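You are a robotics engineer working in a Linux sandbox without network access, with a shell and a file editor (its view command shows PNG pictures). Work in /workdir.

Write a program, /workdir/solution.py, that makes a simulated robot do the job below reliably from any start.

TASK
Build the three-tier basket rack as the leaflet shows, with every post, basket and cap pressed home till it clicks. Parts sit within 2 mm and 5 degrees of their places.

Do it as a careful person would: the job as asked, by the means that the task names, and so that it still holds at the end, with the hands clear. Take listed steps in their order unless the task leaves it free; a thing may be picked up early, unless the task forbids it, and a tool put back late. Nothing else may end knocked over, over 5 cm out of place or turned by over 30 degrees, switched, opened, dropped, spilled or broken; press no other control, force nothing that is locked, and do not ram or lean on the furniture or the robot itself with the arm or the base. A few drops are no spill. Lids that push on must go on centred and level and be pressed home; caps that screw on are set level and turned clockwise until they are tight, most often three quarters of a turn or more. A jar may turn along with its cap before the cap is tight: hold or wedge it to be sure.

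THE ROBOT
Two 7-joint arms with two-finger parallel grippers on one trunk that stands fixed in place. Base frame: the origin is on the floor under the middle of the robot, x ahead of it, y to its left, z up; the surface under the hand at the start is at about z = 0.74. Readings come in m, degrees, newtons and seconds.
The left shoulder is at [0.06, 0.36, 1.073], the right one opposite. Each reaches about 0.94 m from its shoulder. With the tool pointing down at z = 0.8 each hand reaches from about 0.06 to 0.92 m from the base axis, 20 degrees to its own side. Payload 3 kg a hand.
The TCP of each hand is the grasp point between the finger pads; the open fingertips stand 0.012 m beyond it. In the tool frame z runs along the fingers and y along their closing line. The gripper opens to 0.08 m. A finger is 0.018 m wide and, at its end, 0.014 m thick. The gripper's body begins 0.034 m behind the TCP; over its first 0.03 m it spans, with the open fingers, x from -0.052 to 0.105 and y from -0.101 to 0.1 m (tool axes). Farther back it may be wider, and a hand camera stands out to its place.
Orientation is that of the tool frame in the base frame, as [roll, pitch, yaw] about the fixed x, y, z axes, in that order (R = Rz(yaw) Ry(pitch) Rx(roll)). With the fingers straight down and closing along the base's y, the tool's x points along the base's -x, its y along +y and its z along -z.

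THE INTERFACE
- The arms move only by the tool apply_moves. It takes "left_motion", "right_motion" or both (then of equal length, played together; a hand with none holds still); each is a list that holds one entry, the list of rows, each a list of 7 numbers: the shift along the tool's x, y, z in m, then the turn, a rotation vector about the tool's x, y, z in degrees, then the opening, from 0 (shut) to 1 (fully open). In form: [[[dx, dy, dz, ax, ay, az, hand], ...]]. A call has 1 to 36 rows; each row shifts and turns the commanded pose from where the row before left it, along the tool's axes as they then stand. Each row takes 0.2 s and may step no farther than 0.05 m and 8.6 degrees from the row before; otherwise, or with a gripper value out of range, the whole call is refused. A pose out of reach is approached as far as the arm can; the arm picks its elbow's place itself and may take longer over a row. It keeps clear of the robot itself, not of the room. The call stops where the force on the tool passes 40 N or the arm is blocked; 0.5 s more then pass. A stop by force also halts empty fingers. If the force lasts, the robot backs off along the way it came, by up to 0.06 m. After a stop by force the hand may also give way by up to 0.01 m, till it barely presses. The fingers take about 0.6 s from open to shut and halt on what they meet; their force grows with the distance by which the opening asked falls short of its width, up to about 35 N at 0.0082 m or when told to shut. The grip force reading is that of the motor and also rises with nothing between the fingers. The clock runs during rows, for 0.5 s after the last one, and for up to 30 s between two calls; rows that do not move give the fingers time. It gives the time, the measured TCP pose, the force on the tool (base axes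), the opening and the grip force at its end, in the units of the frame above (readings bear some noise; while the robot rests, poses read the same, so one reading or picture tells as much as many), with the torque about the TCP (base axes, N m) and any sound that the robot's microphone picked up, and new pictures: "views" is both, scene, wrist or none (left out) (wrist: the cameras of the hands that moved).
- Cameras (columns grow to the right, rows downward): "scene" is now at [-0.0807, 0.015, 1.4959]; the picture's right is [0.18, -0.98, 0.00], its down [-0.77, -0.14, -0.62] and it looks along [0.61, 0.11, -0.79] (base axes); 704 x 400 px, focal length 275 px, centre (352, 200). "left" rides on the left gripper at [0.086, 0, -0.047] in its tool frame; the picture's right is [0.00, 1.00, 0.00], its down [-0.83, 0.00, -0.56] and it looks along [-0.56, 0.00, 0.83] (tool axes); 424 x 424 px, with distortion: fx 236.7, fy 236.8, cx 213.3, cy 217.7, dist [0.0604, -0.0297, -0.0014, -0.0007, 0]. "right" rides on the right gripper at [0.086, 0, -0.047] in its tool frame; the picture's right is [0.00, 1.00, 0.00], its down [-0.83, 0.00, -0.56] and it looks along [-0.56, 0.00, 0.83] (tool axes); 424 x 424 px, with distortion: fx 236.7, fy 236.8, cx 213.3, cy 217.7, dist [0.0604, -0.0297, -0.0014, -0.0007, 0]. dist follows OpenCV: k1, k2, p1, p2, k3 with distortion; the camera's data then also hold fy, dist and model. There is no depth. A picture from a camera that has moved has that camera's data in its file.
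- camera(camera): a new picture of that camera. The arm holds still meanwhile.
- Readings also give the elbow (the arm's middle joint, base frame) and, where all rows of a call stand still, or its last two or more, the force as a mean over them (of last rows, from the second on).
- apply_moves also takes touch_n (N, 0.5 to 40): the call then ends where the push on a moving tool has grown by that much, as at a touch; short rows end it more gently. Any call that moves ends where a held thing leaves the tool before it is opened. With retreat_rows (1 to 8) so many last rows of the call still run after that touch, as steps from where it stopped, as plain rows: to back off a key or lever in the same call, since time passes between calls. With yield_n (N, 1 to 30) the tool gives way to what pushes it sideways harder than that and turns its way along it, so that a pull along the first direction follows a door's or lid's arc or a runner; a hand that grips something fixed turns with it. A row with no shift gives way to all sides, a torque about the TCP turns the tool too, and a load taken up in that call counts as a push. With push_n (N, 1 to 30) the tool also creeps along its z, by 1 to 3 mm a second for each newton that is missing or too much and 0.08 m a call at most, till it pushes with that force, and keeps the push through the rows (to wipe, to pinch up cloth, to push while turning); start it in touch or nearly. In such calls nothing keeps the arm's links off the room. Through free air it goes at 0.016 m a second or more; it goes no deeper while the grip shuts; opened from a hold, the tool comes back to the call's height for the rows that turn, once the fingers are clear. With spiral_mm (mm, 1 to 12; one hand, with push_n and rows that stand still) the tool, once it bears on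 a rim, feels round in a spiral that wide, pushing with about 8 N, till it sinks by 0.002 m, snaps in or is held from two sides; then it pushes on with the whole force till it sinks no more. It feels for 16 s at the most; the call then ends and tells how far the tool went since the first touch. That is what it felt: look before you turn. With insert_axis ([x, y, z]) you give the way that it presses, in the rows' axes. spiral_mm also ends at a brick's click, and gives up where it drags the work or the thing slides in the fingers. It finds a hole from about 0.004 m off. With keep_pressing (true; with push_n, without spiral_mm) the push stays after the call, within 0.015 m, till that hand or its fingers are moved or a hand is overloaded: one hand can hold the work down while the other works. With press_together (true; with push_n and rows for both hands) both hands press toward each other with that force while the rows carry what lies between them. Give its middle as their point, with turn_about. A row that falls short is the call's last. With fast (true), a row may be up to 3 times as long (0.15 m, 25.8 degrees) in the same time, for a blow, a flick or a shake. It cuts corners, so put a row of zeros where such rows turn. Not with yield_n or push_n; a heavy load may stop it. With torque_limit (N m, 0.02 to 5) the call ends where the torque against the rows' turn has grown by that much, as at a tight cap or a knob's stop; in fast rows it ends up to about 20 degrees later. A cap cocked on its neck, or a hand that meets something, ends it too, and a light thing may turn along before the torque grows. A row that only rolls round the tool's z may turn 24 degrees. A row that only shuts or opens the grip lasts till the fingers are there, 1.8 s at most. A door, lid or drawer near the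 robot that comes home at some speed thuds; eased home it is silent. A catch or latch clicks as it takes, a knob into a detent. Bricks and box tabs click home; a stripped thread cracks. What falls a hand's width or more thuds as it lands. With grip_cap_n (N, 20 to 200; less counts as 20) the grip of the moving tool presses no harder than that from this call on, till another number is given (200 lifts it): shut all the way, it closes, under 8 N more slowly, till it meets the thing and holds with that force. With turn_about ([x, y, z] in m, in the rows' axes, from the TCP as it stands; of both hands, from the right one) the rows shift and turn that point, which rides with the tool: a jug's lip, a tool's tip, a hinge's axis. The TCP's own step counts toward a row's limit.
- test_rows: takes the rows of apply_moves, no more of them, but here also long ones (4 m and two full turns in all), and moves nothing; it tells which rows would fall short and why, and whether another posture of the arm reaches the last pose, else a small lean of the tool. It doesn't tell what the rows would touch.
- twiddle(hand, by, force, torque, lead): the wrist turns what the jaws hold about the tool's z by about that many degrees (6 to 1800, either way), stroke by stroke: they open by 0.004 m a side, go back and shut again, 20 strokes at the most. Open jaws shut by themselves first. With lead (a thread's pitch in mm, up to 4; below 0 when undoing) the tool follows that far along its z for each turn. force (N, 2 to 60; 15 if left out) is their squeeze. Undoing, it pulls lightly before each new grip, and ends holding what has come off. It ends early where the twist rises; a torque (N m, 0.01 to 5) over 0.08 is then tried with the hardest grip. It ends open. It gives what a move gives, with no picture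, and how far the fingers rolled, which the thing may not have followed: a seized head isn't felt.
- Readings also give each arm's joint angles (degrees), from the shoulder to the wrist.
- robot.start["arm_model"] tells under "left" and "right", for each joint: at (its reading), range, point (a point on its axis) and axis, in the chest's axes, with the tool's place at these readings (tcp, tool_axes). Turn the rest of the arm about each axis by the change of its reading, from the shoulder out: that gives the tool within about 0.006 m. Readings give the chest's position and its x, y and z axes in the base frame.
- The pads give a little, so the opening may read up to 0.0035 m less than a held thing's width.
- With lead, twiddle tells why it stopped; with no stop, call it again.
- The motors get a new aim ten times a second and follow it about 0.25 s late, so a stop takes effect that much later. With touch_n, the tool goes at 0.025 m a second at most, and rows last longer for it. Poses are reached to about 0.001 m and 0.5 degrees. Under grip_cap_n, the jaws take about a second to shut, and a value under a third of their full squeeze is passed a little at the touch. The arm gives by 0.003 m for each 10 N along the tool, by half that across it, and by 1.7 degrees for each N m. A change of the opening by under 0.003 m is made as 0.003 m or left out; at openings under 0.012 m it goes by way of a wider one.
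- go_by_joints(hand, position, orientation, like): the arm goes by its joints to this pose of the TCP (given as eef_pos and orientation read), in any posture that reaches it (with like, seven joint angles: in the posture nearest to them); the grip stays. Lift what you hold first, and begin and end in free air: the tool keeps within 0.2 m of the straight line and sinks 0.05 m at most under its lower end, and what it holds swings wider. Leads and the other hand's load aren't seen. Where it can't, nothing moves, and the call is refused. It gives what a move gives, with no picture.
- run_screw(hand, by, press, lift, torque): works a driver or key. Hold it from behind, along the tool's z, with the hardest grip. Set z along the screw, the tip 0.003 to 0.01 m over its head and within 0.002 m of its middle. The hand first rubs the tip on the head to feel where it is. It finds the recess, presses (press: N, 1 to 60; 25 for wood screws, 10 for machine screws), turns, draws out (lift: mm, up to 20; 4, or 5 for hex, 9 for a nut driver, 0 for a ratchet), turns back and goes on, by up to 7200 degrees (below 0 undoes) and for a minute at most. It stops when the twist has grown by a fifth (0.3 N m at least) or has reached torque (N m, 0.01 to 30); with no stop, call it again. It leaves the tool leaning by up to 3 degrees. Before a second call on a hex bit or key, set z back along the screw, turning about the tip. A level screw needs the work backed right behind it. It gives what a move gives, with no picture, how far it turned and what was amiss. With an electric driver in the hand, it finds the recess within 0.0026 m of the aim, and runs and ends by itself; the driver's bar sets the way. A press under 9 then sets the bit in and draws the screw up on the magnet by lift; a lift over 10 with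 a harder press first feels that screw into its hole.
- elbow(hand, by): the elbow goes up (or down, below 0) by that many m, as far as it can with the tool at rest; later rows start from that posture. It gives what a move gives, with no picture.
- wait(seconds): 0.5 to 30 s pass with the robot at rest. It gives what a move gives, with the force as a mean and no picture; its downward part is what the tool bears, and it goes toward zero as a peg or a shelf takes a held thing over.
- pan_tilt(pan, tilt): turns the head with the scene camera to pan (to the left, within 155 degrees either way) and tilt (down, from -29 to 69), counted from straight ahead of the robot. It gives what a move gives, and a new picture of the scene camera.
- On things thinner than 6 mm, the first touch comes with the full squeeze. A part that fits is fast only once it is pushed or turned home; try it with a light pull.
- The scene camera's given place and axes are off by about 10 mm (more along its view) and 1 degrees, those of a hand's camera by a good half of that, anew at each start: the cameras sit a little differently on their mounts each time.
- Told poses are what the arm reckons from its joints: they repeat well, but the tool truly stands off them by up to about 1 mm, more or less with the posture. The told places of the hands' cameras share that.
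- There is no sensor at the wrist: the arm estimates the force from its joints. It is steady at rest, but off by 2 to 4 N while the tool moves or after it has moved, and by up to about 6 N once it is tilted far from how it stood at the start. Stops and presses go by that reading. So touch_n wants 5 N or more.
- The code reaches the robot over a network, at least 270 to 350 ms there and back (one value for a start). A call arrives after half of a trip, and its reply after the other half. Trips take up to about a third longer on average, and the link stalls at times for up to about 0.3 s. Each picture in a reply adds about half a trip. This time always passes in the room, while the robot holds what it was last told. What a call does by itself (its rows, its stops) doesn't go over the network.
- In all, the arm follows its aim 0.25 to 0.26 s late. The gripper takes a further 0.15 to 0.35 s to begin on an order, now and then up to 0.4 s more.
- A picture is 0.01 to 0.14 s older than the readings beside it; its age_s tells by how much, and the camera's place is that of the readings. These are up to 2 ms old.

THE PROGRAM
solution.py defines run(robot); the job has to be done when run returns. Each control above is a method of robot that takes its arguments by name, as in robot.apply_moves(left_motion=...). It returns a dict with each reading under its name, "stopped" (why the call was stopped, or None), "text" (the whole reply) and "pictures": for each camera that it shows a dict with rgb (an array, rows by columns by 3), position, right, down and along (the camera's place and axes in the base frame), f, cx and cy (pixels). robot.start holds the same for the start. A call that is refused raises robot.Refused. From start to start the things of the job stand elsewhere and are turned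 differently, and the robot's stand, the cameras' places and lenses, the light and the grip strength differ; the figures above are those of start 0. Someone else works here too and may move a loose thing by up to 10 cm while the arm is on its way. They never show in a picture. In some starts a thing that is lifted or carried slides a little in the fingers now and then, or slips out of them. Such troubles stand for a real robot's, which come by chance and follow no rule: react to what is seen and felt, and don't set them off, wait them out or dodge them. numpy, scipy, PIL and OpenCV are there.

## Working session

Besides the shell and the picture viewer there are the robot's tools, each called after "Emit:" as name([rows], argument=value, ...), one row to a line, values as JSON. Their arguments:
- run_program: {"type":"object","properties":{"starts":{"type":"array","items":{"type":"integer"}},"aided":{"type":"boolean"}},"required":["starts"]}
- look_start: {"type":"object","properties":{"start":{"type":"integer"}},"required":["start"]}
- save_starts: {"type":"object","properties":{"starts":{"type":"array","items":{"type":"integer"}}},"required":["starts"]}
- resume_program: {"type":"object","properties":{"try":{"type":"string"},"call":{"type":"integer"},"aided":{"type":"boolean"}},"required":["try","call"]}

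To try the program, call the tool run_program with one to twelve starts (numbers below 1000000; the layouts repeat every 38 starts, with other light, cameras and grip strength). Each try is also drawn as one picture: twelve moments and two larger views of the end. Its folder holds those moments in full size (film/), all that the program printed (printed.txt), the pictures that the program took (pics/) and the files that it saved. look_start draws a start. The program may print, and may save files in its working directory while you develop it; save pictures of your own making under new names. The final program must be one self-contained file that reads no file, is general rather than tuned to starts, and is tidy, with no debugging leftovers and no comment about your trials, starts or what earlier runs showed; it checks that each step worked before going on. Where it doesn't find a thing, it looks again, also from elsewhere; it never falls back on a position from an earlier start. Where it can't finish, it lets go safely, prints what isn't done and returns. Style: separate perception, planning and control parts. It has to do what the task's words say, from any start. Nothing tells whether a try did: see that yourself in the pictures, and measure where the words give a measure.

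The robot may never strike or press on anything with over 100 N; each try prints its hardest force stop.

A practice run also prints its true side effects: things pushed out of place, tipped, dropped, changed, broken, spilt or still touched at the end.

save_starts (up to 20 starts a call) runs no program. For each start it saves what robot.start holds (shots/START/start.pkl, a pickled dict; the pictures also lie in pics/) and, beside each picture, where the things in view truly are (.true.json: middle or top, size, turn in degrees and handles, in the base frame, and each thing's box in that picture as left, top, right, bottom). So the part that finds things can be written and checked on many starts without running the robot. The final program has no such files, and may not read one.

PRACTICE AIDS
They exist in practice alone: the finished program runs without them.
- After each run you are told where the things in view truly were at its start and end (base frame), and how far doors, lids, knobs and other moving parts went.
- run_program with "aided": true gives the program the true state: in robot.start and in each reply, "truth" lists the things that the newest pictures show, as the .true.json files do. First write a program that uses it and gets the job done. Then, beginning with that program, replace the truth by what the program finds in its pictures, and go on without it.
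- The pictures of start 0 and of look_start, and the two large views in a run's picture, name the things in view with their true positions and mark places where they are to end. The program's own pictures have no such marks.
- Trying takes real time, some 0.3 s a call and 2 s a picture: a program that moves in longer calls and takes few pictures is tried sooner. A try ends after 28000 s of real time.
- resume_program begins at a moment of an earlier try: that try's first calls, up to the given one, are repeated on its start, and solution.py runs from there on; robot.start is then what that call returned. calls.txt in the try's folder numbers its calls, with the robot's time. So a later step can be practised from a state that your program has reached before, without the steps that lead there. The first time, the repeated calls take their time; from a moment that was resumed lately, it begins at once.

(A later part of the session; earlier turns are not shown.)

```bash
cd /workdir/dev; cat src/10_view.py src/12_parts.py
```

```text
# ======================================================================================
# Perception: pictures
# ======================================================================================

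def ramp(values, low, high):
    return np.clip((values - low) / (high - low), 0, 1)


def blur(image, sigma):
    return cv2.GaussianBlur(image, (0, 0), sigma)


def finger_corners(gap, side):
    """Corners of the two convex pieces of a finger, its end and its strut, in the tool frame."""
    end = box((-0.010, gap / 2, -0.010), (0.010, gap / 2 + 0.015, FINGERTIP))
    strut = np.vstack([box((-0.010, gap / 2 + 0.001, -0.010), (0.010, gap / 2 + 0.017, -0.006)),
                       box((-0.012, gap / 2 + 0.004, -0.046), (0.012, gap / 2 + 0.028, -0.024))])
    return [piece * [1, side, 1] for piece in (end, strut)]


class View:
    """A picture of a hand camera, placed with the arm's current estimate of its mount."""

    def __init__(self, picture, arm):
        self.arm, self.tool, self.gap = arm, arm.pose.copy(), arm.gap
        self.number = next(PICTURES)  #DBG
        self.rgb = np.asarray(picture['rgb'], np.float32)
        axes = np.column_stack([picture['right'], picture['down'], picture['along']])
        self.told = frame(picture['position'], Rotation.from_matrix(axes).as_rotvec())
        self.focal = np.array([picture['f'], picture.get('fy', picture['f'])], float)
        self.centre = np.array([picture['cx'], picture['cy']], float)
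        self.distortion = np.array(picture.get('dist', np.zeros(5)), float)
        red, green, blue = np.moveaxis(self.rgb, 2, 0)
        self.light = (red + green + blue) / 3
        total = 3 * self.light + 40
        self.warmth, self.rosiness = (red - blue) / total, (red - 2 * green + blue) / total
        self.unglared = 1 - 0.65 * ramp(self.light, 165, 235)
        self.colour = np.dstack([self.warmth, self.rosiness, 0.25 * np.log(self.light + 15)])
        self.find_wood_and_grey()
        self.update()

    def find_wood_and_grey(self):
        """Soft masks of bare wood and of colourless things, with the wood as the white balance."""
        woody = (np.abs(self.warmth - 0.22) < 0.09) & (np.abs(self.rosiness) < 0.05)
        warmth, rosiness, light = (np.median(image[woody]) if woody.sum() > 2000 else usual for
                                   image, usual in ((self.warmth, 0.2), (self.rosiness, 0), (self.light, 110)))
        cooler = warmth - self.warmth
        neutral = 1 - ramp(np.abs(self.rosiness - rosiness), 0.04, 0.10)
        self.wood = neutral * (1 - ramp(np.abs(cooler), 0.08, 0.13))
        self.grey = neutral * ramp(cooler, 0.03, 0.16) * (1 - ramp(cooler, 0.28, 0.36))
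        self.pale = self.grey * ramp(self.light / light, 0.55, 1.0)

    def update(self):
        """Takes over the arm's estimate of the camera mount, and masks the fingers."""
        self.camera = self.told @ frame(self.arm.mount[:3], self.arm.mount[3:])
        self.position = self.camera[:3, 3]
        pieces = [transform(self.tool, piece) for side in (1, -1)
                  for piece in finger_corners(self.gap, side)]
        margin = 3 if self.arm.mount.any() else 31
        self.clear = 1 - cv2.dilate(self.silhouette(*pieces), np.ones((margin, margin)))

    def past(self, load):
        """This view without what a held part hides."""
        view = copy.copy(self)
        hidden = self.silhouette(*(transform(self.tool, body) for body in load.bodies()))
        view.clear = self.clear * (1 - cv2.dilate(hidden, np.ones((5, 5))))
        return view

    def project(self, points, camera=None):
        camera = self.camera if camera is None else camera
        local = (np.asarray(points, float) - camera[:3, 3]) @ camera[:3, :3]
        depth = np.maximum(local[..., 2], 1e-4)
        x, y = local[..., 0] / depth, local[..., 1] / depth
        k1, k2, p1, p2, _ = self.distortion
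        r2 = np.minimum(x * x + y * y, 2.5)
        radial, inside = 1 + k1 * r2 + k2 * r2 * r2, r2 < 2.5
        u = x * radial + inside * (2 * p1 * x * y + p2 * (r2 + 2 * x * x))
        v = y * radial + inside * (p1 * (r2 + 2 * y * y) + 2 * p2 * x * y)
        return np.clip(np.stack([u, v], -1) * self.focal + self.centre, -5000, 5000)

    def rays(self, pixels):
        matrix = np.array([[self.focal[0], 0, self.centre[0]], [0, self.focal[1], self.centre[1]],
                           [0, 0, 1]])
        flat = cv2.undistortPoints(np.asarray(pixels, float).reshape(-1, 1, 2), matrix,
                                   self.distortion).reshape(-1, 2)
        return unit(np.column_stack([flat, np.ones(len(flat))]) @ self.camera[:3, :3].T)

    def on_plane(self, pixels, z):
        rays = self.rays(pixels)
        return self.position + rays * ((z - self.position[2]) / np.minimum(rays[:, 2:], -0.05))

    def sample(self, image, points):
        """The image's values where the points appear; zero outside the picture."""
        return sample_pixels(image, self.project(points))

    def sees(self, points):
        return self.sample(self.clear, points) > 0.99

    def silhouette(self, *bodies):
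        """The picture mask of convex bodies, each given by its corners."""
        mask = np.zeros(self.light.shape, np.uint8)
        for corners in bodies:
            hull = cv2.convexHull(np.round(self.project(corners) * 16).astype(np.int32))
            cv2.fillConvexPoly(mask, hull, 1, shift=4)
        return mask.astype(np.float32)

    def tint(self, colour):
        """An image that is high on a basket of this colour, and low on wood."""
        return {'blue': -self.warmth, 'pink': self.rosiness, 'yellow': -self.rosiness}[colour] / self.unglared

    def coloured(self, colour):
        warmth, rosiness = blur(self.warmth / self.unglared, 0.8), blur(self.rosiness / self.unglared, 0.8)
        if colour == 'blue':
            return warmth < -0.13
        if colour == 'pink':
            return (rosiness > 0.09) & (rosiness > 0.62 * warmth)
        return (rosiness < -0.09) & (warmth > 0.2)


def sample_pixels(image, pixels):
    flat = np.asarray(pixels, np.float32).reshape(-1, 2)
    padded = np.pad(flat, ((0, -len(flat) % 256), (0, 0))).reshape(-1, 256, 2)
    values = cv2.remap(image, padded, None, cv2.INTER_LINEAR, borderValue=0)
    values = values.reshape(-1, *image.shape[2:])[:len(flat)]
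    return values.reshape(*np.shape(pixels)[:-1], *image.shape[2:])


def plane_grid(low, high, step, z=0.0):
    """Points of a level grid, indexed [x, y]."""
    xs, ys = (np.arange(a, b + step / 2, step) for a, b in zip(low, high))
    return np.stack(np.meshgrid(xs, ys, [z], indexing='ij'), -1)[:, :, 0]


def peaks(score, spacing, threshold):
    """Indices of the local maxima, the highest first."""
    found = np.argwhere((score == ndimage.maximum_filter(score, spacing)) & (score > threshold))
    return found[np.argsort(-score[tuple(found.T)])]


# ======================================================================================
# Perception: posts, caps and dividers from close by
# ======================================================================================

def outline(view, kind, pose, lowest=-1.0):
    """Visible points of a part's silhouette in its own frame, and their normals in the picture.

    Points below the height `lowest` on the part are left out, as a holder may hide them.
    """
    hulls = []
    for body in BODIES[kind]:
        pixels = view.project(transform(pose, body))
        order = cv2.convexHull(pixels.astype(np.float32), returnPoints=False).ravel()
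        sides = np.roll(pixels[order], -1, 0) - pixels[order]
        hulls.append((body[order], pixels[order], sides, unit(sides[:, ::-1] * [1, -1] + 1e-9)))
    anchors, normals = [], []
    for number, (corners, pixels, sides, outward) in enumerate(hulls):
        along = np.r_[0, np.cumsum(np.linalg.norm(sides, axis=1))]
        places = np.interp(np.linspace(0, along[-1], int(np.clip(along[-1] / 2, 8, 150)), endpoint=False),
                           along, np.arange(len(along)))
        side, part = places.astype(int), (places % 1)[:, None]
        points = corners[side] * (1 - part) + np.roll(corners, -1, 0)[side] * part
        beside = view.project(transform(pose, points)) + 1.5 * outward[side]
        _, others, _, walls = hulls[1 - number]
        free = ((beside[:, None] - others) * walls).sum(2).max(1) > 0
        free &= (points[:, 2] >= lowest) & (sample_pixels(view.clear, beside) > 0.99)
        anchors.append(points[free])
        normals.append(outward[side][free])
    return np.vstack(anchors), np.vstack(normals)


def contrast(views, kind, pose, shifts=((0, 0, 0),), lowest=-1.0):
    """How much greyer the silhouette is inside than outside, for each shift of the part."""
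    scores = []
    for view in views:
        anchors, normals = outline(view, kind, pose, lowest)
        if len(anchors) > 10:
            pixels = view.project(transform(pose, anchors) + np.asarray(shifts)[:, None])
            depths = (0.8, 1.6) if kind == 'divider' else (1.5, 3.0)
            scores.append(np.mean([sample_pixels(view.grey, pixels - depth * normals)
                                   - sample_pixels(view.grey, pixels + (depth + 0.5) * normals)
                                   for depth in depths], axis=(0, 2)))
    return np.mean(scores, 0) if scores else np.zeros(len(shifts))


def best_shift(views, kind, pose, reach, step, lowest=-1.0):
    """The level shift of the pose that suits the pictures best, as (contrast, pose)."""
    shifts = plane_grid((-reach, -reach), (reach, reach), step).reshape(-1, 3)
    scores = contrast(views, kind, pose, shifts, lowest)
    return scores.max(), shifted(pose, shifts[scores.argmax()])


def change_across(view, pixels, step):
    """How much the colour differs between a step before and a step beyond each pixel."""
    return np.linalg.norm(sample_pixels(view.colour, pixels + step) - sample_pixels(view.colour, pixels - step), axis=-1)


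def end_of_grey(view, pixels, normals):
    """How surely grey ends at these pixels: the sign of a part that rests on wood."""
    return np.maximum(sample_pixels(view.grey, pixels - 2 * normals) - sample_pixels(view.grey, pixels + 2 * normals), 0)


def end_of_smooth(view, pixels, normals):
    """How surely a smooth area ends at these pixels: the sign of a part against any background."""
    inside = change_across(view, pixels - 3.2 * normals, 0.7 * normals)
    return ramp(change_across(view, pixels, normals) - 1.5 * inside, 0, 0.12)


def nearest_edges(view, pixels, normals, reach, sign):
    """Along each normal, the pixel of the sharpest edge that shows the sign, and how sure it is."""
    steps = np.arange(-reach, reach + 0.1, 0.5)
    lines = pixels[:, None] + steps[:, None] * normals[:, None]
    shown = sign(view, lines, normals[:, None])
    strength = (change_across(view, lines, 0.5 * normals[:, None]) * shown).astype(float) ** 4 + 1e-20
    peak = strength.argmax(1)
    strength *= np.abs(np.arange(len(steps)) - peak[:, None]) <= 3
    offsets = strength @ steps / strength.sum(1)
    return pixels + offsets[:, None] * normals, ramp(shown[np.arange(len(peak)), peak], 0.1, 0.5)


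def fit_outline(views, kind, prior, doubts, start=None, pivot=None, lowest=-1.0, reaches=(4, 3, 2),
                sign=end_of_grey):
    """Draws a part's silhouette onto the edges in the pictures.

    `doubts` are the prior's standard deviations: three shifts along the prior's axes and three
    turns in degrees about the pivot. Returns the pose, and the share of the outline that fits.
    """
    pivot = frame(MIDDLES[kind] if pivot is None else pivot)
    scale = np.r_[doubts[:3], np.radians(doubts[3:])]

    def place(values):
        return prior @ pivot @ frame(*np.split(values[:6] * scale, 2)) @ inverse(pivot)

    offset = inverse(prior @ pivot) @ (prior if start is None else start) @ pivot
    values = np.r_[np.r_[offset[:3, 3], Rotation.from_matrix(offset[:3, :3]).as_rotvec()] / scale, 0]
    for reach in reaches:
        pose, matches = place(values), []
        for view in views:
            anchors, normals = outline(view, kind, pose, lowest)
            if len(anchors) > 10:
                edges, sure = nearest_edges(view, view.project(transform(pose, anchors)), normals, reach, sign)
                matches.append((view, anchors, normals, edges, sure))
        if not matches:
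            return pose, 0.0

        def misses(values):
            return np.concatenate([((view.project(transform(place(values), anchors)) - edges)
                                    * normals).sum(1) + 0.5 * values[6]
                                   for view, anchors, normals, edges, _ in matches])

        sure = np.concatenate([match[4] for match in matches])
        miss = misses(values)
        slopes = np.column_stack([misses(values + 0.01 * step) - miss for step in np.eye(7)]) / 0.01
        change = np.zeros(7)
        for _ in range(6):
            weighted = slopes.T * (0.7 * sure / (1 + ((miss + slopes @ change) / (0.25 * reach)) ** 2))
            change = -np.linalg.solve(weighted @ slopes + np.eye(7), weighted @ miss + values)
        values = values + change
    return place(values), float(np.mean((np.abs(misses(values)) < 1.0) * (sure > 0.3)))


def sight_post(views, guess):
    """The exact pose of a post that stands near the guess, or None."""
    score, pose = best_shift(views, 'post', guess, 0.016, 0.001, lowest=0.025)
    pose, share = fit_outline(views, 'post', pose, (0.003, 0.003, 0.0003, 0.7, 0.7, 0.01), lowest=0.025)
    return pose if score > 0.25 and share > 0.55 else None


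def sight_divider(views, guess):
    """The exact pose of a divider that stands near the guess, or None."""
    _, pose = max((best_shift(views, 'divider', guess @ frame(rotvec=np.radians(turn) * UP),
                              0.012, 0.0015, lowest=0.018) for turn in range(-6, 7, 3)),
                  key=lambda item: item[0])
    pose, share = fit_outline(views, 'divider', pose, (0.003, 0.003, 0.0005, 2, 0.5, 3), lowest=0.018)
    return pose if share > 0.45 else None


def resting_axes():
    """The directions that the axis of a cap at rest can have."""
    tilts, turns = np.radians([69, 90, 134]), np.radians(np.arange(0, 360, 20))
    return [UP, -UP] + [np.array([np.sin(t) * np.cos(a), np.sin(t) * np.sin(a), np.cos(t)])
                        for t in tilts for a in turns]


def centred(kind, middle, axis):
    return axis_frame(middle, axis) @ frame(-MIDDLES[kind])


def sight_cap(views, spot, surfaces):
    """The pose of a cap that rests on one of the surfaces near the spot, or None."""
    choices = []
    for surface in surfaces:
        upright = frame(np.r_[spot[:2], surface])
        middle = transform(best_shift(views, 'cap', upright, 0.018, 0.0015)[1], MIDDLES['cap'])
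        for kind, axis in [('cap in ring', UP)] + [('cap', axis) for axis in resting_axes()]:
            choices.append((*best_shift(views, kind, centred(kind, middle, axis), 0.004, 0.001), kind))
    fits = []
    for _, pose, kind in sorted(choices, key=lambda choice: -choice[0])[:6]:
        turn = 1.5 if abs(pose[2, 2]) > 0.99 else 5
        pose, share = fit_outline(views, kind, pose, (0.001, 0.001, 0.001, turn, turn, 0.01), reaches=(3, 2))
        fits.append((share + contrast(views, kind, pose)[0], pose))
    quality, pose = max(fits, key=lambda fit: fit[0])
    log('   cap fits', [(round(q, 2), round(tilt_of(p)), round(p[2, 3], 4)) for q, p in fits])  #DBG
    return pose if quality > 0.9 else None


def follow(view, kind, pose):
    """The pose of a resting part after a small shift, or None if it is no longer there."""
    _, start = best_shift([view], kind, pose, 0.006, 0.001)
    pose, share = fit_outline([view], kind, start, (0.001, 0.001, 0.0004, 1, 1, 0.01), reaches=(3, 2))
    log('   follow', round(share, 2), fmt(pose))  #DBG
    return pose if share > 0.4 else None


def follow_divider(view, pose):
    """The pose of a divider that is seen edge on, after a small shift across it, or None."""
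    moves = np.array([(0, y, 0, 0, 0, yaw) for y in np.arange(-6, 6.1, 0.5) / 1000 for yaw in np.arange(-3, 3.1, 0.5)])
    start = best_slide(view, 'divider', pose, MIDDLES['divider'], moves, 20 * np.abs(moves[:, 1]))
    pose, share = fit_outline([view], 'divider', start, (0.0002, 0.001, 0.0002, 0.3, 0.1, 1), lowest=0.018,
                              reaches=(2, 2), sign=end_of_smooth)
    log('   follow', round(share, 2), fmt(pose))  #DBG
    return pose if share > 0.5 else None


def best_slide(view, kind, pose, pivot, moves, cost):
    """Of small moves (three shifts, three turns) about the pivot, the pose with the clearest outline."""
    anchors, normals = outline(view, kind, pose)
    if len(anchors) < 10:
        return pose
    turns = Rotation.from_rotvec(moves[:, 3:], degrees=True).as_matrix()
    points = (anchors - pivot) @ turns.transpose(0, 2, 1) + pivot + moves[:, None, :3]
    best = np.argmax(end_of_smooth(view, view.project(transform(pose, points)), normals).mean(1) - cost)
    return pose @ frame(pivot + moves[best, :3], np.radians(moves[best, 3:])) @ frame(-pivot)


def sight_held(view, kind, held):
    """A post's, cap's or divider's pose in the tool frame, starting from the expected one, or None."""
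    grip = transform(inverse(held), (0, 0, 0.003)) * UP
    expected = pose = view.tool @ held
    across = np.array([(0, y, 0, roll, 0, 0) for y in np.arange(-3, 3.1, 0.4) / 1000 for roll in np.arange(-1.5, 1.6, 0.3)])
    along = np.array([(x, 0, z, 0, pitch, 0) for x in np.arange(-4, 4.1, 1) / 1000
                      for z in np.arange(-6, 6.1, 1) / 1000 for pitch in np.arange(-10, 10.1, 0.5)])
    doubts = np.array([0.001, 0.0012, 0.0005, 0.5, 0.8, 0.4 if kind == 'divider' else 0.01])
    for moves in (across, along, across):
        pose = best_slide(view, kind, pose, grip, moves, 0.012 * np.log1p(((moves / doubts) ** 2).sum(1)))
    slid = difference(expected, pose)[0] > 0.004
    pose, share = fit_outline([view], kind, pose if slid else expected, doubts, pose, grip,
                              reaches=(2, 2, 1.5), sign=end_of_smooth)
    log('   held', round(share, 2), 'SLID' * int(slid), fmt(held), '->', fmt(inverse(view.tool) @ pose))  #DBG
    return inverse(view.tool) @ pose if share > 0.4 else None
```

```bash
cd /workdir/dev; cat src/22_plans.py src/30_arm.py
```

```text
@dataclass
class Grasp:
    """A way to take a part, and what can be done with the part when it is held so."""
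    tool: np.ndarray
    opening: float
    width: float
    purpose: str                                        # 'fit', 'hand over' or 'set down'
    cost: float
    arm: str = None


def turned_tools(part, leans, rolls=(0,), turn=0):
    """Tool orientations, at the origin, whose fingers close across the axis of a post or cap."""
    axis = part.pose[:3, 2]
    if abs(axis[2]) > 0.95:
        yaws, rolls = np.arange(-180, 180, 15), (0,)
    else:
        yaws = np.degrees(np.arctan2(axis[1], axis[0])) + turn + np.array([0, 180])
    return [(tool_pose((0, 0, 0), yaw, lean, roll), wrap(yaw), lean)
            for yaw in yaws for lean in leans for roll in rolls]


def pads_on(world, tool, point, opening):
    """The tool with the middle of its pads on the point, or as near as the ground allows."""
    tool = shifted(tool, point) @ frame((0, 0, -0.003))
    return shifted(tool, max(0.0, 0.002 - height_over_ground(world, tool, hand_boxes(opening)[:2])) * UP)


def righting_lean(axis_in_tool):
    """The tool's lean that stands a held part's axis upright, or upside down if that is nearer."""
    return wrap(np.degrees(np.arctan2(-axis_in_tool[0], axis_in_tool[2])), 180)


def post_grasps(world, part):
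    if tilt_of(part.pose) < 15:
        top = transform(part.pose, (POST_LENGTH - POST_GRIP) * UP)
        return [Grasp(shifted(tool, top), 0.036, WIDTHS['post'], 'fit', abs(yaw) / 90)
                for tool, yaw, _ in turned_tools(part, [0])]
    grasps = []
    for tool, _, lean in turned_tools(part, (0, 15, 30)):
        top_is_free = tool[:3, 0] @ part.pose[:3, 2] < 0 and lean == 0
        grasps.append(Grasp(pads_on(world, tool, transform(part.pose, 0.028 * UP), 0.032), 0.032, WIDTHS['post'],
                            'hand over' if top_is_free else 'set down', 0 if top_is_free else 4 + lean / 15))
    return grasps


def cap_grasps(world, part):
    tilt, axis, grasps = tilt_of(part.pose), part.pose[:3, 2], []
    if tilt < 15:
        for tool, yaw, lean in turned_tools(part, (0, 15, 30, 42, -10, -18)):
            tool = shifted(tool, transform(part.pose, CAP_GRIP * UP))
            grasps.append(Grasp(tool, 0.036, WIDTHS['cap'], 'fit' if lean == 0 else 'set down',
                                abs(yaw) / 180 + (lean != 0) * 3 + abs(lean) / 15))
        return grasps
    for tool, _, lean in turned_tools(part, (-18, -9, 0, 10, 20, 30, 40), (0, 8, -8)):
        seen_from_tool = tool[:3, :3].T @ axis
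        needed = righting_lean(seen_from_tool)
        left_over = abs(needed - np.clip(needed, *SETTING_LEANS))
        wrong_way_up = (seen_from_tool[2] > 0) != (tilt > 110)
        cost = (9 if wrong_way_up else left_over / 10) + abs(lean) / 60 + 4 * (tilt > 110) \
            + abs(tool_angles(tool)[2]) / 4
        grasps.append(Grasp(pads_on(world, tool, transform(part.pose, 0.016 * UP), 0.036),
                            0.036, WIDTHS['cap'], 'set down', cost))
    if tilt < 110:
        grasps += [Grasp(pads_on(world, tool, part.middle, 0.04), 0.04, 0.0225, 'set down', 14)
                   for tool, _, _ in turned_tools(part, (0, 20, -15), turn=90)]
    else:
        for tool, yaw, _ in turned_tools(part, (0, 180 - tilt) if tilt < 165 else (0,)):
            if tool[:3, 2] @ axis > 0.96:
                tool = shifted(tool, part.pose[:3, 3]) @ frame((0, 0, -STEM_GRIP))
                grasps.append(Grasp(tool, 0.030, WIDTHS['stem'], 'hand over', abs(yaw) / 180))
    return grasps


def divider_grasps(world, part):
    top = transform(part.pose, DIVIDER_GRIP * UP)
    return [Grasp(tool_pose(top, yaw), 0.022, WIDTHS['divider'], 'fit', abs(wrap(yaw + 60 * np.sign(top[1]))) / 180)
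            for yaw in yaw_of(part.pose) + np.array([0, 180])]


def basket_grasps(world, part):
    """Across the middle of a long rim, leaning along it if need be."""
    return [Grasp(part.pose @ tool_pose((along, wall * RIM_MIDDLE, RIM_GRIP + abs(lean) * 5e-5), yaw, lean),
                  0.032, WIDTHS['rim'], 'fit', abs(lean) / 12 + abs(along) * 30)
            for wall in (1, -1) for yaw in (0, 180) for lean in (0, 10, -10, 20, -20)
            for along in (0, 0.012, -0.012)]


def rate_grasps(world, part, arms, without=()):
    """The possible grasps of a part by these arms, the best first."""
    choices = {'post': post_grasps, 'cap': cap_grasps, 'divider': divider_grasps}.get(part.kind, basket_grasps)
    points, own, rated = world.obstacles([part, *without]), part.points(), []
    points = points[np.abs(points - part.middle).max(1) < 0.45]
    for grasp, arm in itertools.product(choices(world, part), arms):
        cost = pose_cost(world, arm, grasp.tool, grasp.opening, points)
        if np.isfinite(cost) and box_distance(hand_boxes(grasp.opening)[4:], grasp.tool, own) > 0.005:
            rated.append(replace(grasp, cost=grasp.cost + cost, arm=arm))
    return sorted(rated, key=lambda grasp: grasp.cost)


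def basket_placing(arm, held, target):
    """The tool pose that puts a held basket on the target, either way round, and its cost."""
    tools = [target @ level_frame((0, 0, 0), turn) @ inverse(held) for turn in (0, 180)]
    reach, tool = max(((min(reach_margin(arm, tool), reach_margin(arm, shifted(tool, 0.05 * UP))), tool)
                       for tool in tools), key=lambda item: item[0])
    return tool, 2 * (1 - ramp(reach, 0, 0.06)) if reach > 0 else np.inf


def plan_basket_grasp(world, part, target, without=()):
    """The best grasp from which the basket can also be put on the target, or None."""
    rated = [(grasp.cost + basket_placing(grasp.arm, inverse(grasp.tool) @ part.pose, target)[1], grasp)
             for grasp in rate_grasps(world, part, SIDES, without)]
    cost, grasp = min(rated, key=lambda item: item[0], default=(np.inf, None))
    return grasp if np.isfinite(cost) else None


def footprint_distance(pose, points):
    """The level distance of points from a basket's outline."""
    beyond = np.abs(transform(inverse(pose), points)[..., :2]) - BASKET_HALF
    return np.linalg.norm(np.maximum(beyond, 0), axis=-1)


def plan_rack_place(world):
    """A place between the boards where both arms reach the rack and have room beside it."""
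    middle = world.middle
    tall = np.vstack([part.points() for part in world.parts('post') + world.parts('divider')] + [world.scenery])
    baskets = np.vstack([part.points() for part in world.parts('pink') + world.parts('yellow')] + [world.scenery])
    caps = np.array([part.middle for part in world.parts('cap')]).reshape(-1, 3)
    hemmed_in = np.array([not rate_grasps(world, cap, SIDES) for cap in world.parts('cap')])
    outline_points = np.pad(box(-BASKET_HALF, BASKET_HALF), ((0, 0), (0, 1)))
    choices = []
    for x, y in itertools.product(np.arange(max(0.35, world.front_edge + 0.105), 0.78, 0.015),
                                  middle[1] + np.arange(-0.04, 0.041, 0.01)):
        pose = level_frame((x, y, world.table + FOOT_HEIGHT), 90)
        tops = [tool_pose(socket + 0.28 * UP) for socket in transform(pose, SOCKETS)]
        reach = np.array([[reach_margin(arm, top) for arm in SIDES] for top in tops])
        to_caps, to_baskets = footprint_distance(pose, caps), footprint_distance(pose, baskets).min(initial=1.0)
        cost = (40 * np.maximum(0.03 - reach.max(1), 0).sum() + 0.3 * (reach < 0).sum()
                + 100 * max(0.0, world.board_depth(transform(pose, outline_points)).max() + 0.015)
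                + 40 * max(0.0, 0.09 - footprint_distance(pose, tall).min(initial=1.0))
                + 100 * max(0.0, 0.03 - to_baskets) + 100 * (to_baskets < 0.012)
                + 0.7 * (to_caps < CAP_ROOM).sum() + 200 * np.maximum(0.06 - to_caps, 0) @ hemmed_in
                + 5 * abs(y - middle[1]) + abs(x - 0.5) + 20 * max(0.0, 0.42 - x))
        choices.append((cost, pose))
    log('site cost', min(choice[0] for choice in choices))  #DBG
    return min(choices, key=lambda choice: choice[0])[1]


def plan_fitting(world, arm, kind, held, place):
    """The tool pose at which a held part is home, with the camera over the basket: (cost, pose)."""
    seat = world.seat(kind, place)
    inward = -20 * np.sign(seat[1, 3] - world.rack[1, 3])
    choices = []
    for turn in (0, 180) if kind == 'divider' else np.arange(0, 360, 10):
        tool = seat @ level_frame((0, 0, 0), turn) @ inverse(held)
        reach = min(reach_margin(arm, tool), reach_margin(arm, shifted(tool, 0.04 * UP)))
        cost = abs(wrap(tool_angles(tool)[0] - inward)) / 90 + 1 - ramp(reach, 0, 0.03)
        choices.append((cost if reach > 0 else np.inf, tool))
    return min(choices, key=lambda choice: choice[0])


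def best_place(world, arm, kind, held):
    """The open socket or slot that this arm should fill next, and its cost: own side first."""
    choices = [(np.inf, None)]
    for place in world.open_places(kind):
        x, y = world.seat(kind, place)[:2, 3] - world.rack[:2, 3]
        cost = plan_fitting(world, arm, kind, held, place)[0]
        own_side = y * SIDES[arm] > 0
        choices.append((0.1 * cost - x if own_side else cost + 5 + x, place))
    return min(choices, key=lambda choice: choice[0])


def needs_inspection(part):
    return not part.inspected and part.kind in ('cap', 'divider')


def plan_inspection(world, part):
    """An arm and its tool poses: one facing a divider, or two that see a cap unhidden."""
    if part.kind == 'divider':
        arm = max(SIDES, key=lambda arm: SIDES[arm] * part.middle[1])
        return arm, [tool_pose(part.pose[:3, 3] + 0.125 * UP, wrap(yaw_of(part.pose) + 90, 180))]
    points = world.obstacles([part])
    points = points[np.abs(points - part.middle).max(1) < 0.45]
    choices = []
    for arm, yaw, (ahead, above) in itertools.product(SIDES, np.arange(-180, 180, 20),
                                                      ((0.02, 0.09), (0.02, 0.13), (-0.04, 0.13), (0.07, 0.13))):
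        tool = tool_pose(part.middle, yaw) @ frame((ahead, 0, -above))
        cost = pose_cost(world, arm, tool, 0.06, points, least_room=0.01)
        if np.isfinite(cost):
            camera = transform(tool, CAMERA_PLACE)
            sight_line = part.middle + np.outer(np.linspace(-0.12, 1, 20), camera - part.middle)
            hidden = 1 - ramp(cKDTree(points).query(sight_line)[0].min(), 0.01, 0.025)
            floor_behind = sight_line[0, 0] - 0.02 < world.front_edge
            choices.append((cost + 3 * hidden + 2 * floor_behind + 8 * above + abs(yaw) / 300
                            + 10 * abs(ahead - 0.02), arm, yaw, tool))
    pairs = [(first[0] + second[0], first[1], [first[3], second[3]])
             for first, second in itertools.combinations(choices, 2)
             if first[1] == second[1] and 55 < abs(wrap(first[2] - second[2])) < 125]
    return min(pairs, key=lambda pair: pair[0])[1:] if pairs else None


def plan_setting_down(world, arm, load):
    """A tool pose that stands the load on a clear, flat spot from where it can be fitted."""
    points = world.obstacles()
    rack = world.rack if world.tiers else world.site
    next_arms = fitting_arms(world, load.kind) or list(SIDES)
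    spots = plane_grid(MAP_LOW, MAP_HIGH, 0.015, world.table).reshape(-1, 3)
    depth = world.board_depth(spots)
    flat = cv2.erode(world.bare.astype(np.uint8), np.ones((17, 17)))
    spots = spots[((depth > 0.025) | ((depth < -0.02) & (map_values(flat, spots) > 0.99)))
                  & (spots[:, 0] > world.front_edge + 0.045) & (footprint_distance(rack, spots) > CAP_ROOM + 0.02)
                  & (np.abs(spots[:, 1] - world.middle[1]) < WORK_WIDTH - 0.02)]
    room = cKDTree(points[:, :2]).query(spots[:, :2])[0]
    spots, room = spots[room > 0.03], room[room > 0.03]
    reach = np.array([min(reach_margin(arm, tool), max(reach_margin(other, tool) for other in next_arms))
                      for tool in map(tool_pose, spots + 0.05 * UP)])
    costs = (3 * (1 - ramp(room, 0.03, 0.09)) + 3 * (1 - ramp(reach, 0, 0.1))
             + 2 * (1 - ramp(spots[:, 0] - world.front_edge, 0.045, 0.1))
             + 2 * (1 - ramp(footprint_distance(rack, spots), CAP_ROOM, 0.2))
             + 3 * np.linalg.norm(spots - rack[:3, 3], axis=1))
    axis = load.pose[:3, 2]
    stays_lying = abs(axis[1]) > 0.5 or (load.kind != 'cap' and abs(axis[2]) < 0.3)
    lean = 0.0 if stays_lying else np.clip(righting_lean(axis), *SETTING_LEANS)
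    choices = []
    for tried, number in enumerate(np.argsort(costs + 100 * (reach < 0))[:200]):
        if tried >= 25 and np.isfinite(min(choice[0] for choice in choices)):
            break
        for yaw in np.arange(-180, 180, 30):
            tool = tool_pose((0, 0, 0), yaw, lean)
            body = transform(tool, np.vstack(load.bodies()))
            tool = shifted(tool, np.r_[spots[number, :2] - body[:, :2].mean(0),
                                       world.ground(spots[number]) - body[:, 2].min()])
            cost = pose_cost(world, arm, tool, 0.036, points, least_room=0.008)
            choices.append((cost + costs[number] + abs(wrap(yaw + 45 * SIDES[arm])) / 180, tool))
    cost, tool = min(choices, key=lambda choice: choice[0], default=(np.inf, None))
    return tool if np.isfinite(cost) else None


def plan_hand_over(world, giver, load):
    """Tool poses of both hands, with the top of the giver's load pointing at the other hand."""
    side = SIDES[giver]
    taker = tool_pose((0.5, -0.02 * side, world.table + 0.41), -90 * side, 90)
    part = taker @ STANDARD_HOLDS[load.kind]
    tools = [part @ level_frame((0, 0, 0), turn) @ inverse(load.pose) for turn in np.arange(0, 360, 2)]
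    return max(tools, key=lambda tool: tool[2, 0] - tool[2, 2]), taker


def fitting_arms(world, kind):
    """The arms that reach an open place for this kind of part; both, if its turn has not come."""
    if kind != world.next_kind() or kind in COLOURS:
        return list(SIDES)
    return [arm for arm in SIDES if np.isfinite(best_place(world, arm, kind, STANDARD_HOLDS[kind])[0])]


def plan_grasp(world, part):
    """The grasp that brings a part nearest to being fitted, or None."""
    if part.kind in COLOURS:
        return plan_basket_grasp(world, part, world.next_tier())
    grasps = rate_grasps(world, part, SIDES)
    if part.kind == world.next_kind():
        costs = {arm: best_place(world, arm, part.kind, STANDARD_HOLDS[part.kind])[0] for arm in SIDES}
        grasps = [replace(grasp, cost=grasp.cost + min(10, costs[grasp.arm] if grasp.purpose == 'fit' else 10))
                  for grasp in grasps]
    return min(grasps, key=lambda grasp: grasp.cost, default=None)


def follow_grasp(world, part, planned):
    """The grasp nearest to the planned one for the part's renewed pose; None if that is far off."""
    choices = [(*difference(grasp.tool, planned.tool), grasp) for grasp in rate_grasps(world, part, [planned.arm])]
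    return min((choice for choice in choices if choice[0] < 0.025 and choice[1] < 12),
               key=lambda choice: choice[0] + 0.002 * choice[1], default=[None])[-1]


def choose_part(world, kind):
    """The loose part to take next: an easy one, but first those that are in the way of later steps."""
    parts = world.parts(kind)
    if kind in COLOURS:
        return next(iter(parts), None)
    ahead = [plan_basket_grasp(world, basket, world.next_tier(), parts) for basket in world.parts('pink')]

    def cost(part):
        grasp = plan_grasp(world, part)
        aloofness = sum(8 * min(0.3, np.linalg.norm(part.middle - later.tool[:3, 3])) for later in ahead if later)
        aloofness += 50 * min(0.15, footprint_distance(world.rack, part.middle)) * (world.tiers == 1)
        return (grasp.cost if grasp else 50) + aloofness - 2 * part.inspected

    return min(parts, key=cost, default=None)


def caps_in_the_way(world):
    """The caps that will be hard to get at once the rack has grown beside them."""
    rack = world.rack if world.tiers else world.site
    return [cap for cap in world.parts('cap') if footprint_distance(rack, cap.middle) < CAP_ROOM]


def between_the_pads(load):
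    """A gripped post's or cap's pose in the tool frame, once the flat pads have lined it up."""
    axis = load.pose[:3, 2]
    return centred(load.kind, load.middle * [1, 0, 1], unit(axis * [1, abs(axis[1]) > 0.7, 1]))


def refit(world, load, place, tool):
    """The tool pose nearest to the given one at which the load is home."""
    seat = world.seat(load.kind, place)
    turn = yaw_of(inverse(seat) @ tool @ load.pose)
    if load.kind == 'divider':
        turn -= wrap(turn, 180)
    return seat @ level_frame((0, 0, 0), turn) @ inverse(load.pose)


def off_slot(world, slot, pose):
    """How far to the side of its slots the worse end of a divider is."""
    ends = transform(inverse(world.seat('divider', slot)) @ pose, [(0.055, 0, 0.025), (-0.055, 0, 0.025)])
    return np.abs(ends[:, 1]).max()


def peeking_pose(home, load):
    """Above a basket's home and to the side, so that the camera also sees the floor below."""
    return shifted(home, PEEK_HEIGHT * UP + 0.125 * unit(home[:3, :3] @ (load.pose[:3, 3] * [0, 1, 0])) * [1, 1, 0])


def plan_pressing(world, arms):
    """The first arm that can press on the top basket's floor, and its tool pose at the touch."""
    point = transform(world.rack, (FLOOR_HALF_THICKNESS + FINGERTIP) * UP)
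    tool = tool_pose(point, wrap(yaw_of(world.rack) + 90, 180))
    return next((arm for arm in arms if reach_margin(arm, shifted(tool, 0.05 * UP)) > 0.02),
                max(arms, key=lambda arm: reach_margin(arm, tool))), tool


def parking_pose(world, arm):
    y = world.middle[1] + 0.46 * SIDES[arm] if world.boards else 0.4 * SIDES[arm]
    return tool_pose((0.42, y, world.table + 0.38))


def easy_joints(arm, pose):
    """Rough joint angles, with the elbow straight up, for a pose like the parking pose."""
    x, y = pose[:2, 3] - SHOULDERS[arm][:2]
    inward = -SIDES[arm] * np.degrees(np.arctan2(y, x))
    return [inward, -35.0, 0.0, 144.0, 0.0, 70.0, inward]


def opening_view(world, arm, attempt):
    """A tool pose that overlooks one side of the table; each attempt takes another."""
    x, y = ((0.52, 0.2), (0.36, 0.28), (0.6, 0.42))[attempt % 3]
    return tool_pose((x, y * SIDES[arm], world.table + 0.38))


def work_area(world, views):
    """The point between the two dividers' places, or None if nothing was found to go by."""
    if world.boards:
        return world.middle[:2]
    found = [rough_basket(views, colour, world.table) for colour in COLOURS[1:]]
    found = [pose[:2, 3] for pose in found if pose is not None]
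    if not found:
        return None
    x, y = np.mean(found, 0)
    return np.array([x - 0.21, y if len(found) == 2 else y - 0.3 * np.sign(y)])


def survey_views(world, arm, area, attempt):
    """Tool poses high over one side of the work area, a little different at each attempt."""
    offset = (0.03, 0.0, -0.03)[attempt % 3]
    return [tool_pose((max(0.3, area[0] + x + offset), area[1] + (y + offset) * SIDES[arm], world.table + 0.38), 0, lean)
            for x, y, lean in ((-0.04, 0.47, 10), (0.15, 0.4, 0), (-0.06, 0.28, 10), (-0.04, 0.08, 10), (0.15, 0.12, 0))]


def calibration_views(arm, basket):
    """Tool poses that look at a basket from different sides."""
    return [within_reach(arm, tool_pose(basket[:3, 3], yaw * SIDES[arm], lean) @ frame((0, 0, -0.17)))
            for yaw, lean in ((40, 15), (0, 0), (-45, 25), (-90, 0), (-120, 25), (-165, 10))]


# ======================================================================================
# Control: one arm
# ======================================================================================

class Trouble(Exception):
    """A step did not work out as planned."""


class Missing(Trouble):
    """A thing is not where it was thought to be, so the table has to be looked at again."""


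class Arm:
    """Turns target poses into rows, and keeps track of the pose that was last commanded."""

    MAX_ROWS = 36

    def __init__(self, robot, name):
        self.robot, self.name, self.side = robot, name, SIDES[name]
        self.mount = np.zeros(6)
        self.load = None                                # the held part, posed in the tool frame
        self.held_gap = 0.0
        self.taken_at = None                            # the tool's pose when it gripped that part
        self.clicks = 0
        self.read(robot.start)
        self.aim = self.pose.copy()
        self.opening = min(self.gap, FULL_GAP)

    def read(self, reply):
        self.pose = frame(reply[self.name + '_eef_pos'])
        angles = reply[self.name + '_orientation']
        self.pose[:3, :3] = Rotation.from_euler('xyz', angles, degrees=True).as_matrix()
        self.gap = reply[self.name + '_finger_gap']
        self.joints, self.elbow = reply[self.name + '_joint angles'], reply[self.name + '_elbow']
        self.stopped = reply['stopped']
        self.clicks += 'snap' in str(reply.get('heard'))
        global CLOCK; CLOCK = reply['clock']  #DBG
        self.force = reply[self.name + '_ft_force']  #DBG
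        if reply.get('heard'): log('   heard', reply['heard'])  #DBG
        if self.stopped and 'as much as was asked' not in self.stopped: log('   STOP', self.stopped, fmt(self.pose), self.gap)  #DBG
        extra = [l for l in reply['text'].split('\n') if l and not l.startswith(('clock', 'left', 'right', 'chest', 'head', 'stopped', 'heard', 'truth'))]  #DBG
        if extra and reply['clock'] > 0: log('   TEXT', str(extra)[:300])  #DBG

    def look(self):
        return View(self.robot.camera(camera=self.name)['pictures'][self.name], self)

    def send(self, poses, **options):
        """Plays one row for each pose. False if the robot stopped it."""
        rows = []
        for before, after in zip([self.aim, *poses], poses):
            move = inverse(before) @ after
            rotvec = Rotation.from_matrix(move[:3, :3]).as_rotvec(degrees=True)
            rows.append([*move[:3, 3], *rotvec, self.opening / FULL_GAP])
        for part in np.array_split(np.array(rows), -(-len(rows) // self.MAX_ROWS)):
            self.read(self.robot.apply_moves(**{self.name + '_motion': [part.tolist()]}, **options))
            if self.stopped:
                break
        self.aim = (self.pose if self.stopped else poses[-1]).copy()
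        if self.load and self.gap < self.held_gap - min(0.008, 0.6 * self.held_gap):
            kind, self.load = self.load.kind, None
            raise Missing(f'the {name_of(kind)} slipped out of the fingers')
        return not self.stopped

    def move(self, *goals, step=0.042, pivot=(0, 0, 0)):
        """Goes through the goals in free air, in stages where the hand turns far."""
        poses = [pose for start, goal in zip([self.aim, *goals], goals)
                 for pose in tool_path(self.name, start, goal, step, pivot=pivot)]
        turns = np.cumsum([difference(*pair)[1] for pair in zip([self.aim, *poses], poses)])
        stages = np.floor(turns * np.ceil(turns[-1] / 80) / (turns[-1] + 1e-6))
        for stage in np.unique(stages):
            rows = [pose for pose, number in zip(poses, stages) if number == stage]
            if not self.send(rows + rows[-1:]):
                raise Trouble(f'the {self.name} arm met something on its way')
            if len(poses) > 8:
                self.raise_elbow()
        distance, angle = difference(self.aim, self.pose)
        if distance > 0.002 or angle > 1: log('   off', round(distance * 1e3, 1), round(angle, 1), fmt(self.aim), self.joints)  #DBG
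        if distance > 0.001 or angle > 0.6:
            self.aim = self.pose.copy()
        if distance > 0.008 or angle > 4:
            raise Trouble(f'the {self.name} arm fell short of its goal')

    def raise_elbow(self):
        """Brings back an elbow that has swung aside, where it could meet the wall."""
        for _ in range(3):
            swing = elbow_swing(self.name, self.pose, self.elbow)
            if -0.12 < swing < 0.05 or stretch(self.name, self.pose) < 0.26:
                return
            self.read(self.robot.elbow(hand=self.name, by=0.2))
            log('   elbow', self.name, round(swing, 2), '->', round(elbow_swing(self.name, self.pose, self.elbow), 2))  #DBG
            if abs(elbow_swing(self.name, self.pose, self.elbow) - swing) < 0.01:
                return

    def untwist(self):
        """Takes up the easy posture again if the upper arm has turned over."""
        if max(abs(self.joints[0]), abs(self.joints[2])) > 100:
            log('   untwist', self.name, self.joints)  #DBG
            angles = Rotation.from_matrix(self.aim[:3, :3]).as_euler('xyz', degrees=True)
            with contextlib.suppress(self.robot.Refused):
                self.read(self.robot.go_by_joints(hand=self.name, position=self.aim[:3, 3].tolist(),
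                                                  orientation=angles.tolist(), like=easy_joints(self.name, self.aim)))
            self.aim = self.pose.copy()

    def approach(self, goal, pivot=(0, 0, 0)):
        """Comes down onto the goal, making up on the way for what the arm trails its aim by."""
        self.move(shifted(goal, 0.008 * UP), step=0.02, pivot=pivot)
        self.aim = self.pose.copy()
        self.move(goal, step=0.004, pivot=pivot)

    def feel(self, goal, force, step=0.0015):
        """Goes straight to the goal until the push has grown by the force. True at such a touch."""
        start = self.aim
        if self.send(tool_path(self.name, start, goal, step), touch_n=force):
            return False
        way = unit(goal[:3, 3] - start[:3, 3])
        self.aim = shifted(start, way * (way @ (self.pose[:3, 3] - start[:3, 3])))
        return True

    def push_down(self, depth, force, step=0.0015):
        return self.feel(shifted(self.aim, -depth * UP), force, step)

    def rise(self, height, step=0.02):
        self.move(shifted(self.aim, height * UP), step=step)

    def circle(self, radius, sink=0.001):
        """Rubs lightly round a widening spiral, so that a held part can drop into its seat."""
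        centre = shifted(self.aim, -sink * UP)
        self.send([shifted(centre, radius * min(1, 1.2 * u) * np.array([np.cos(a), np.sin(a), 0]))
                   for u, a in zip(np.linspace(0, 1, 31), np.linspace(0, 6 * np.pi, 31))] + [centre])

    def set_opening(self, opening):
        self.opening = opening
        self.send([self.aim] * 3)

    def grip(self, part, width):
        """Shuts the fingers on a part of this width. True if they hold it."""
        self.set_opening(0.0)
        log('   grip', part.kind, self.gap, self.force)  #DBG
        if not max(width - 0.005, 0.0003) < self.gap < width + 0.004:
            return False
        self.load, self.held_gap = Part(part.kind, inverse(self.pose) @ part.pose), self.gap
        self.taken_at = self.pose.copy()
        return True

    def release(self):
        """Opens the fingers, and returns the part that they held."""
        part, self.load = Part(self.load.kind, self.pose @ self.load.pose), None
        self.set_opening(self.held_gap + 0.018)
        return part
```

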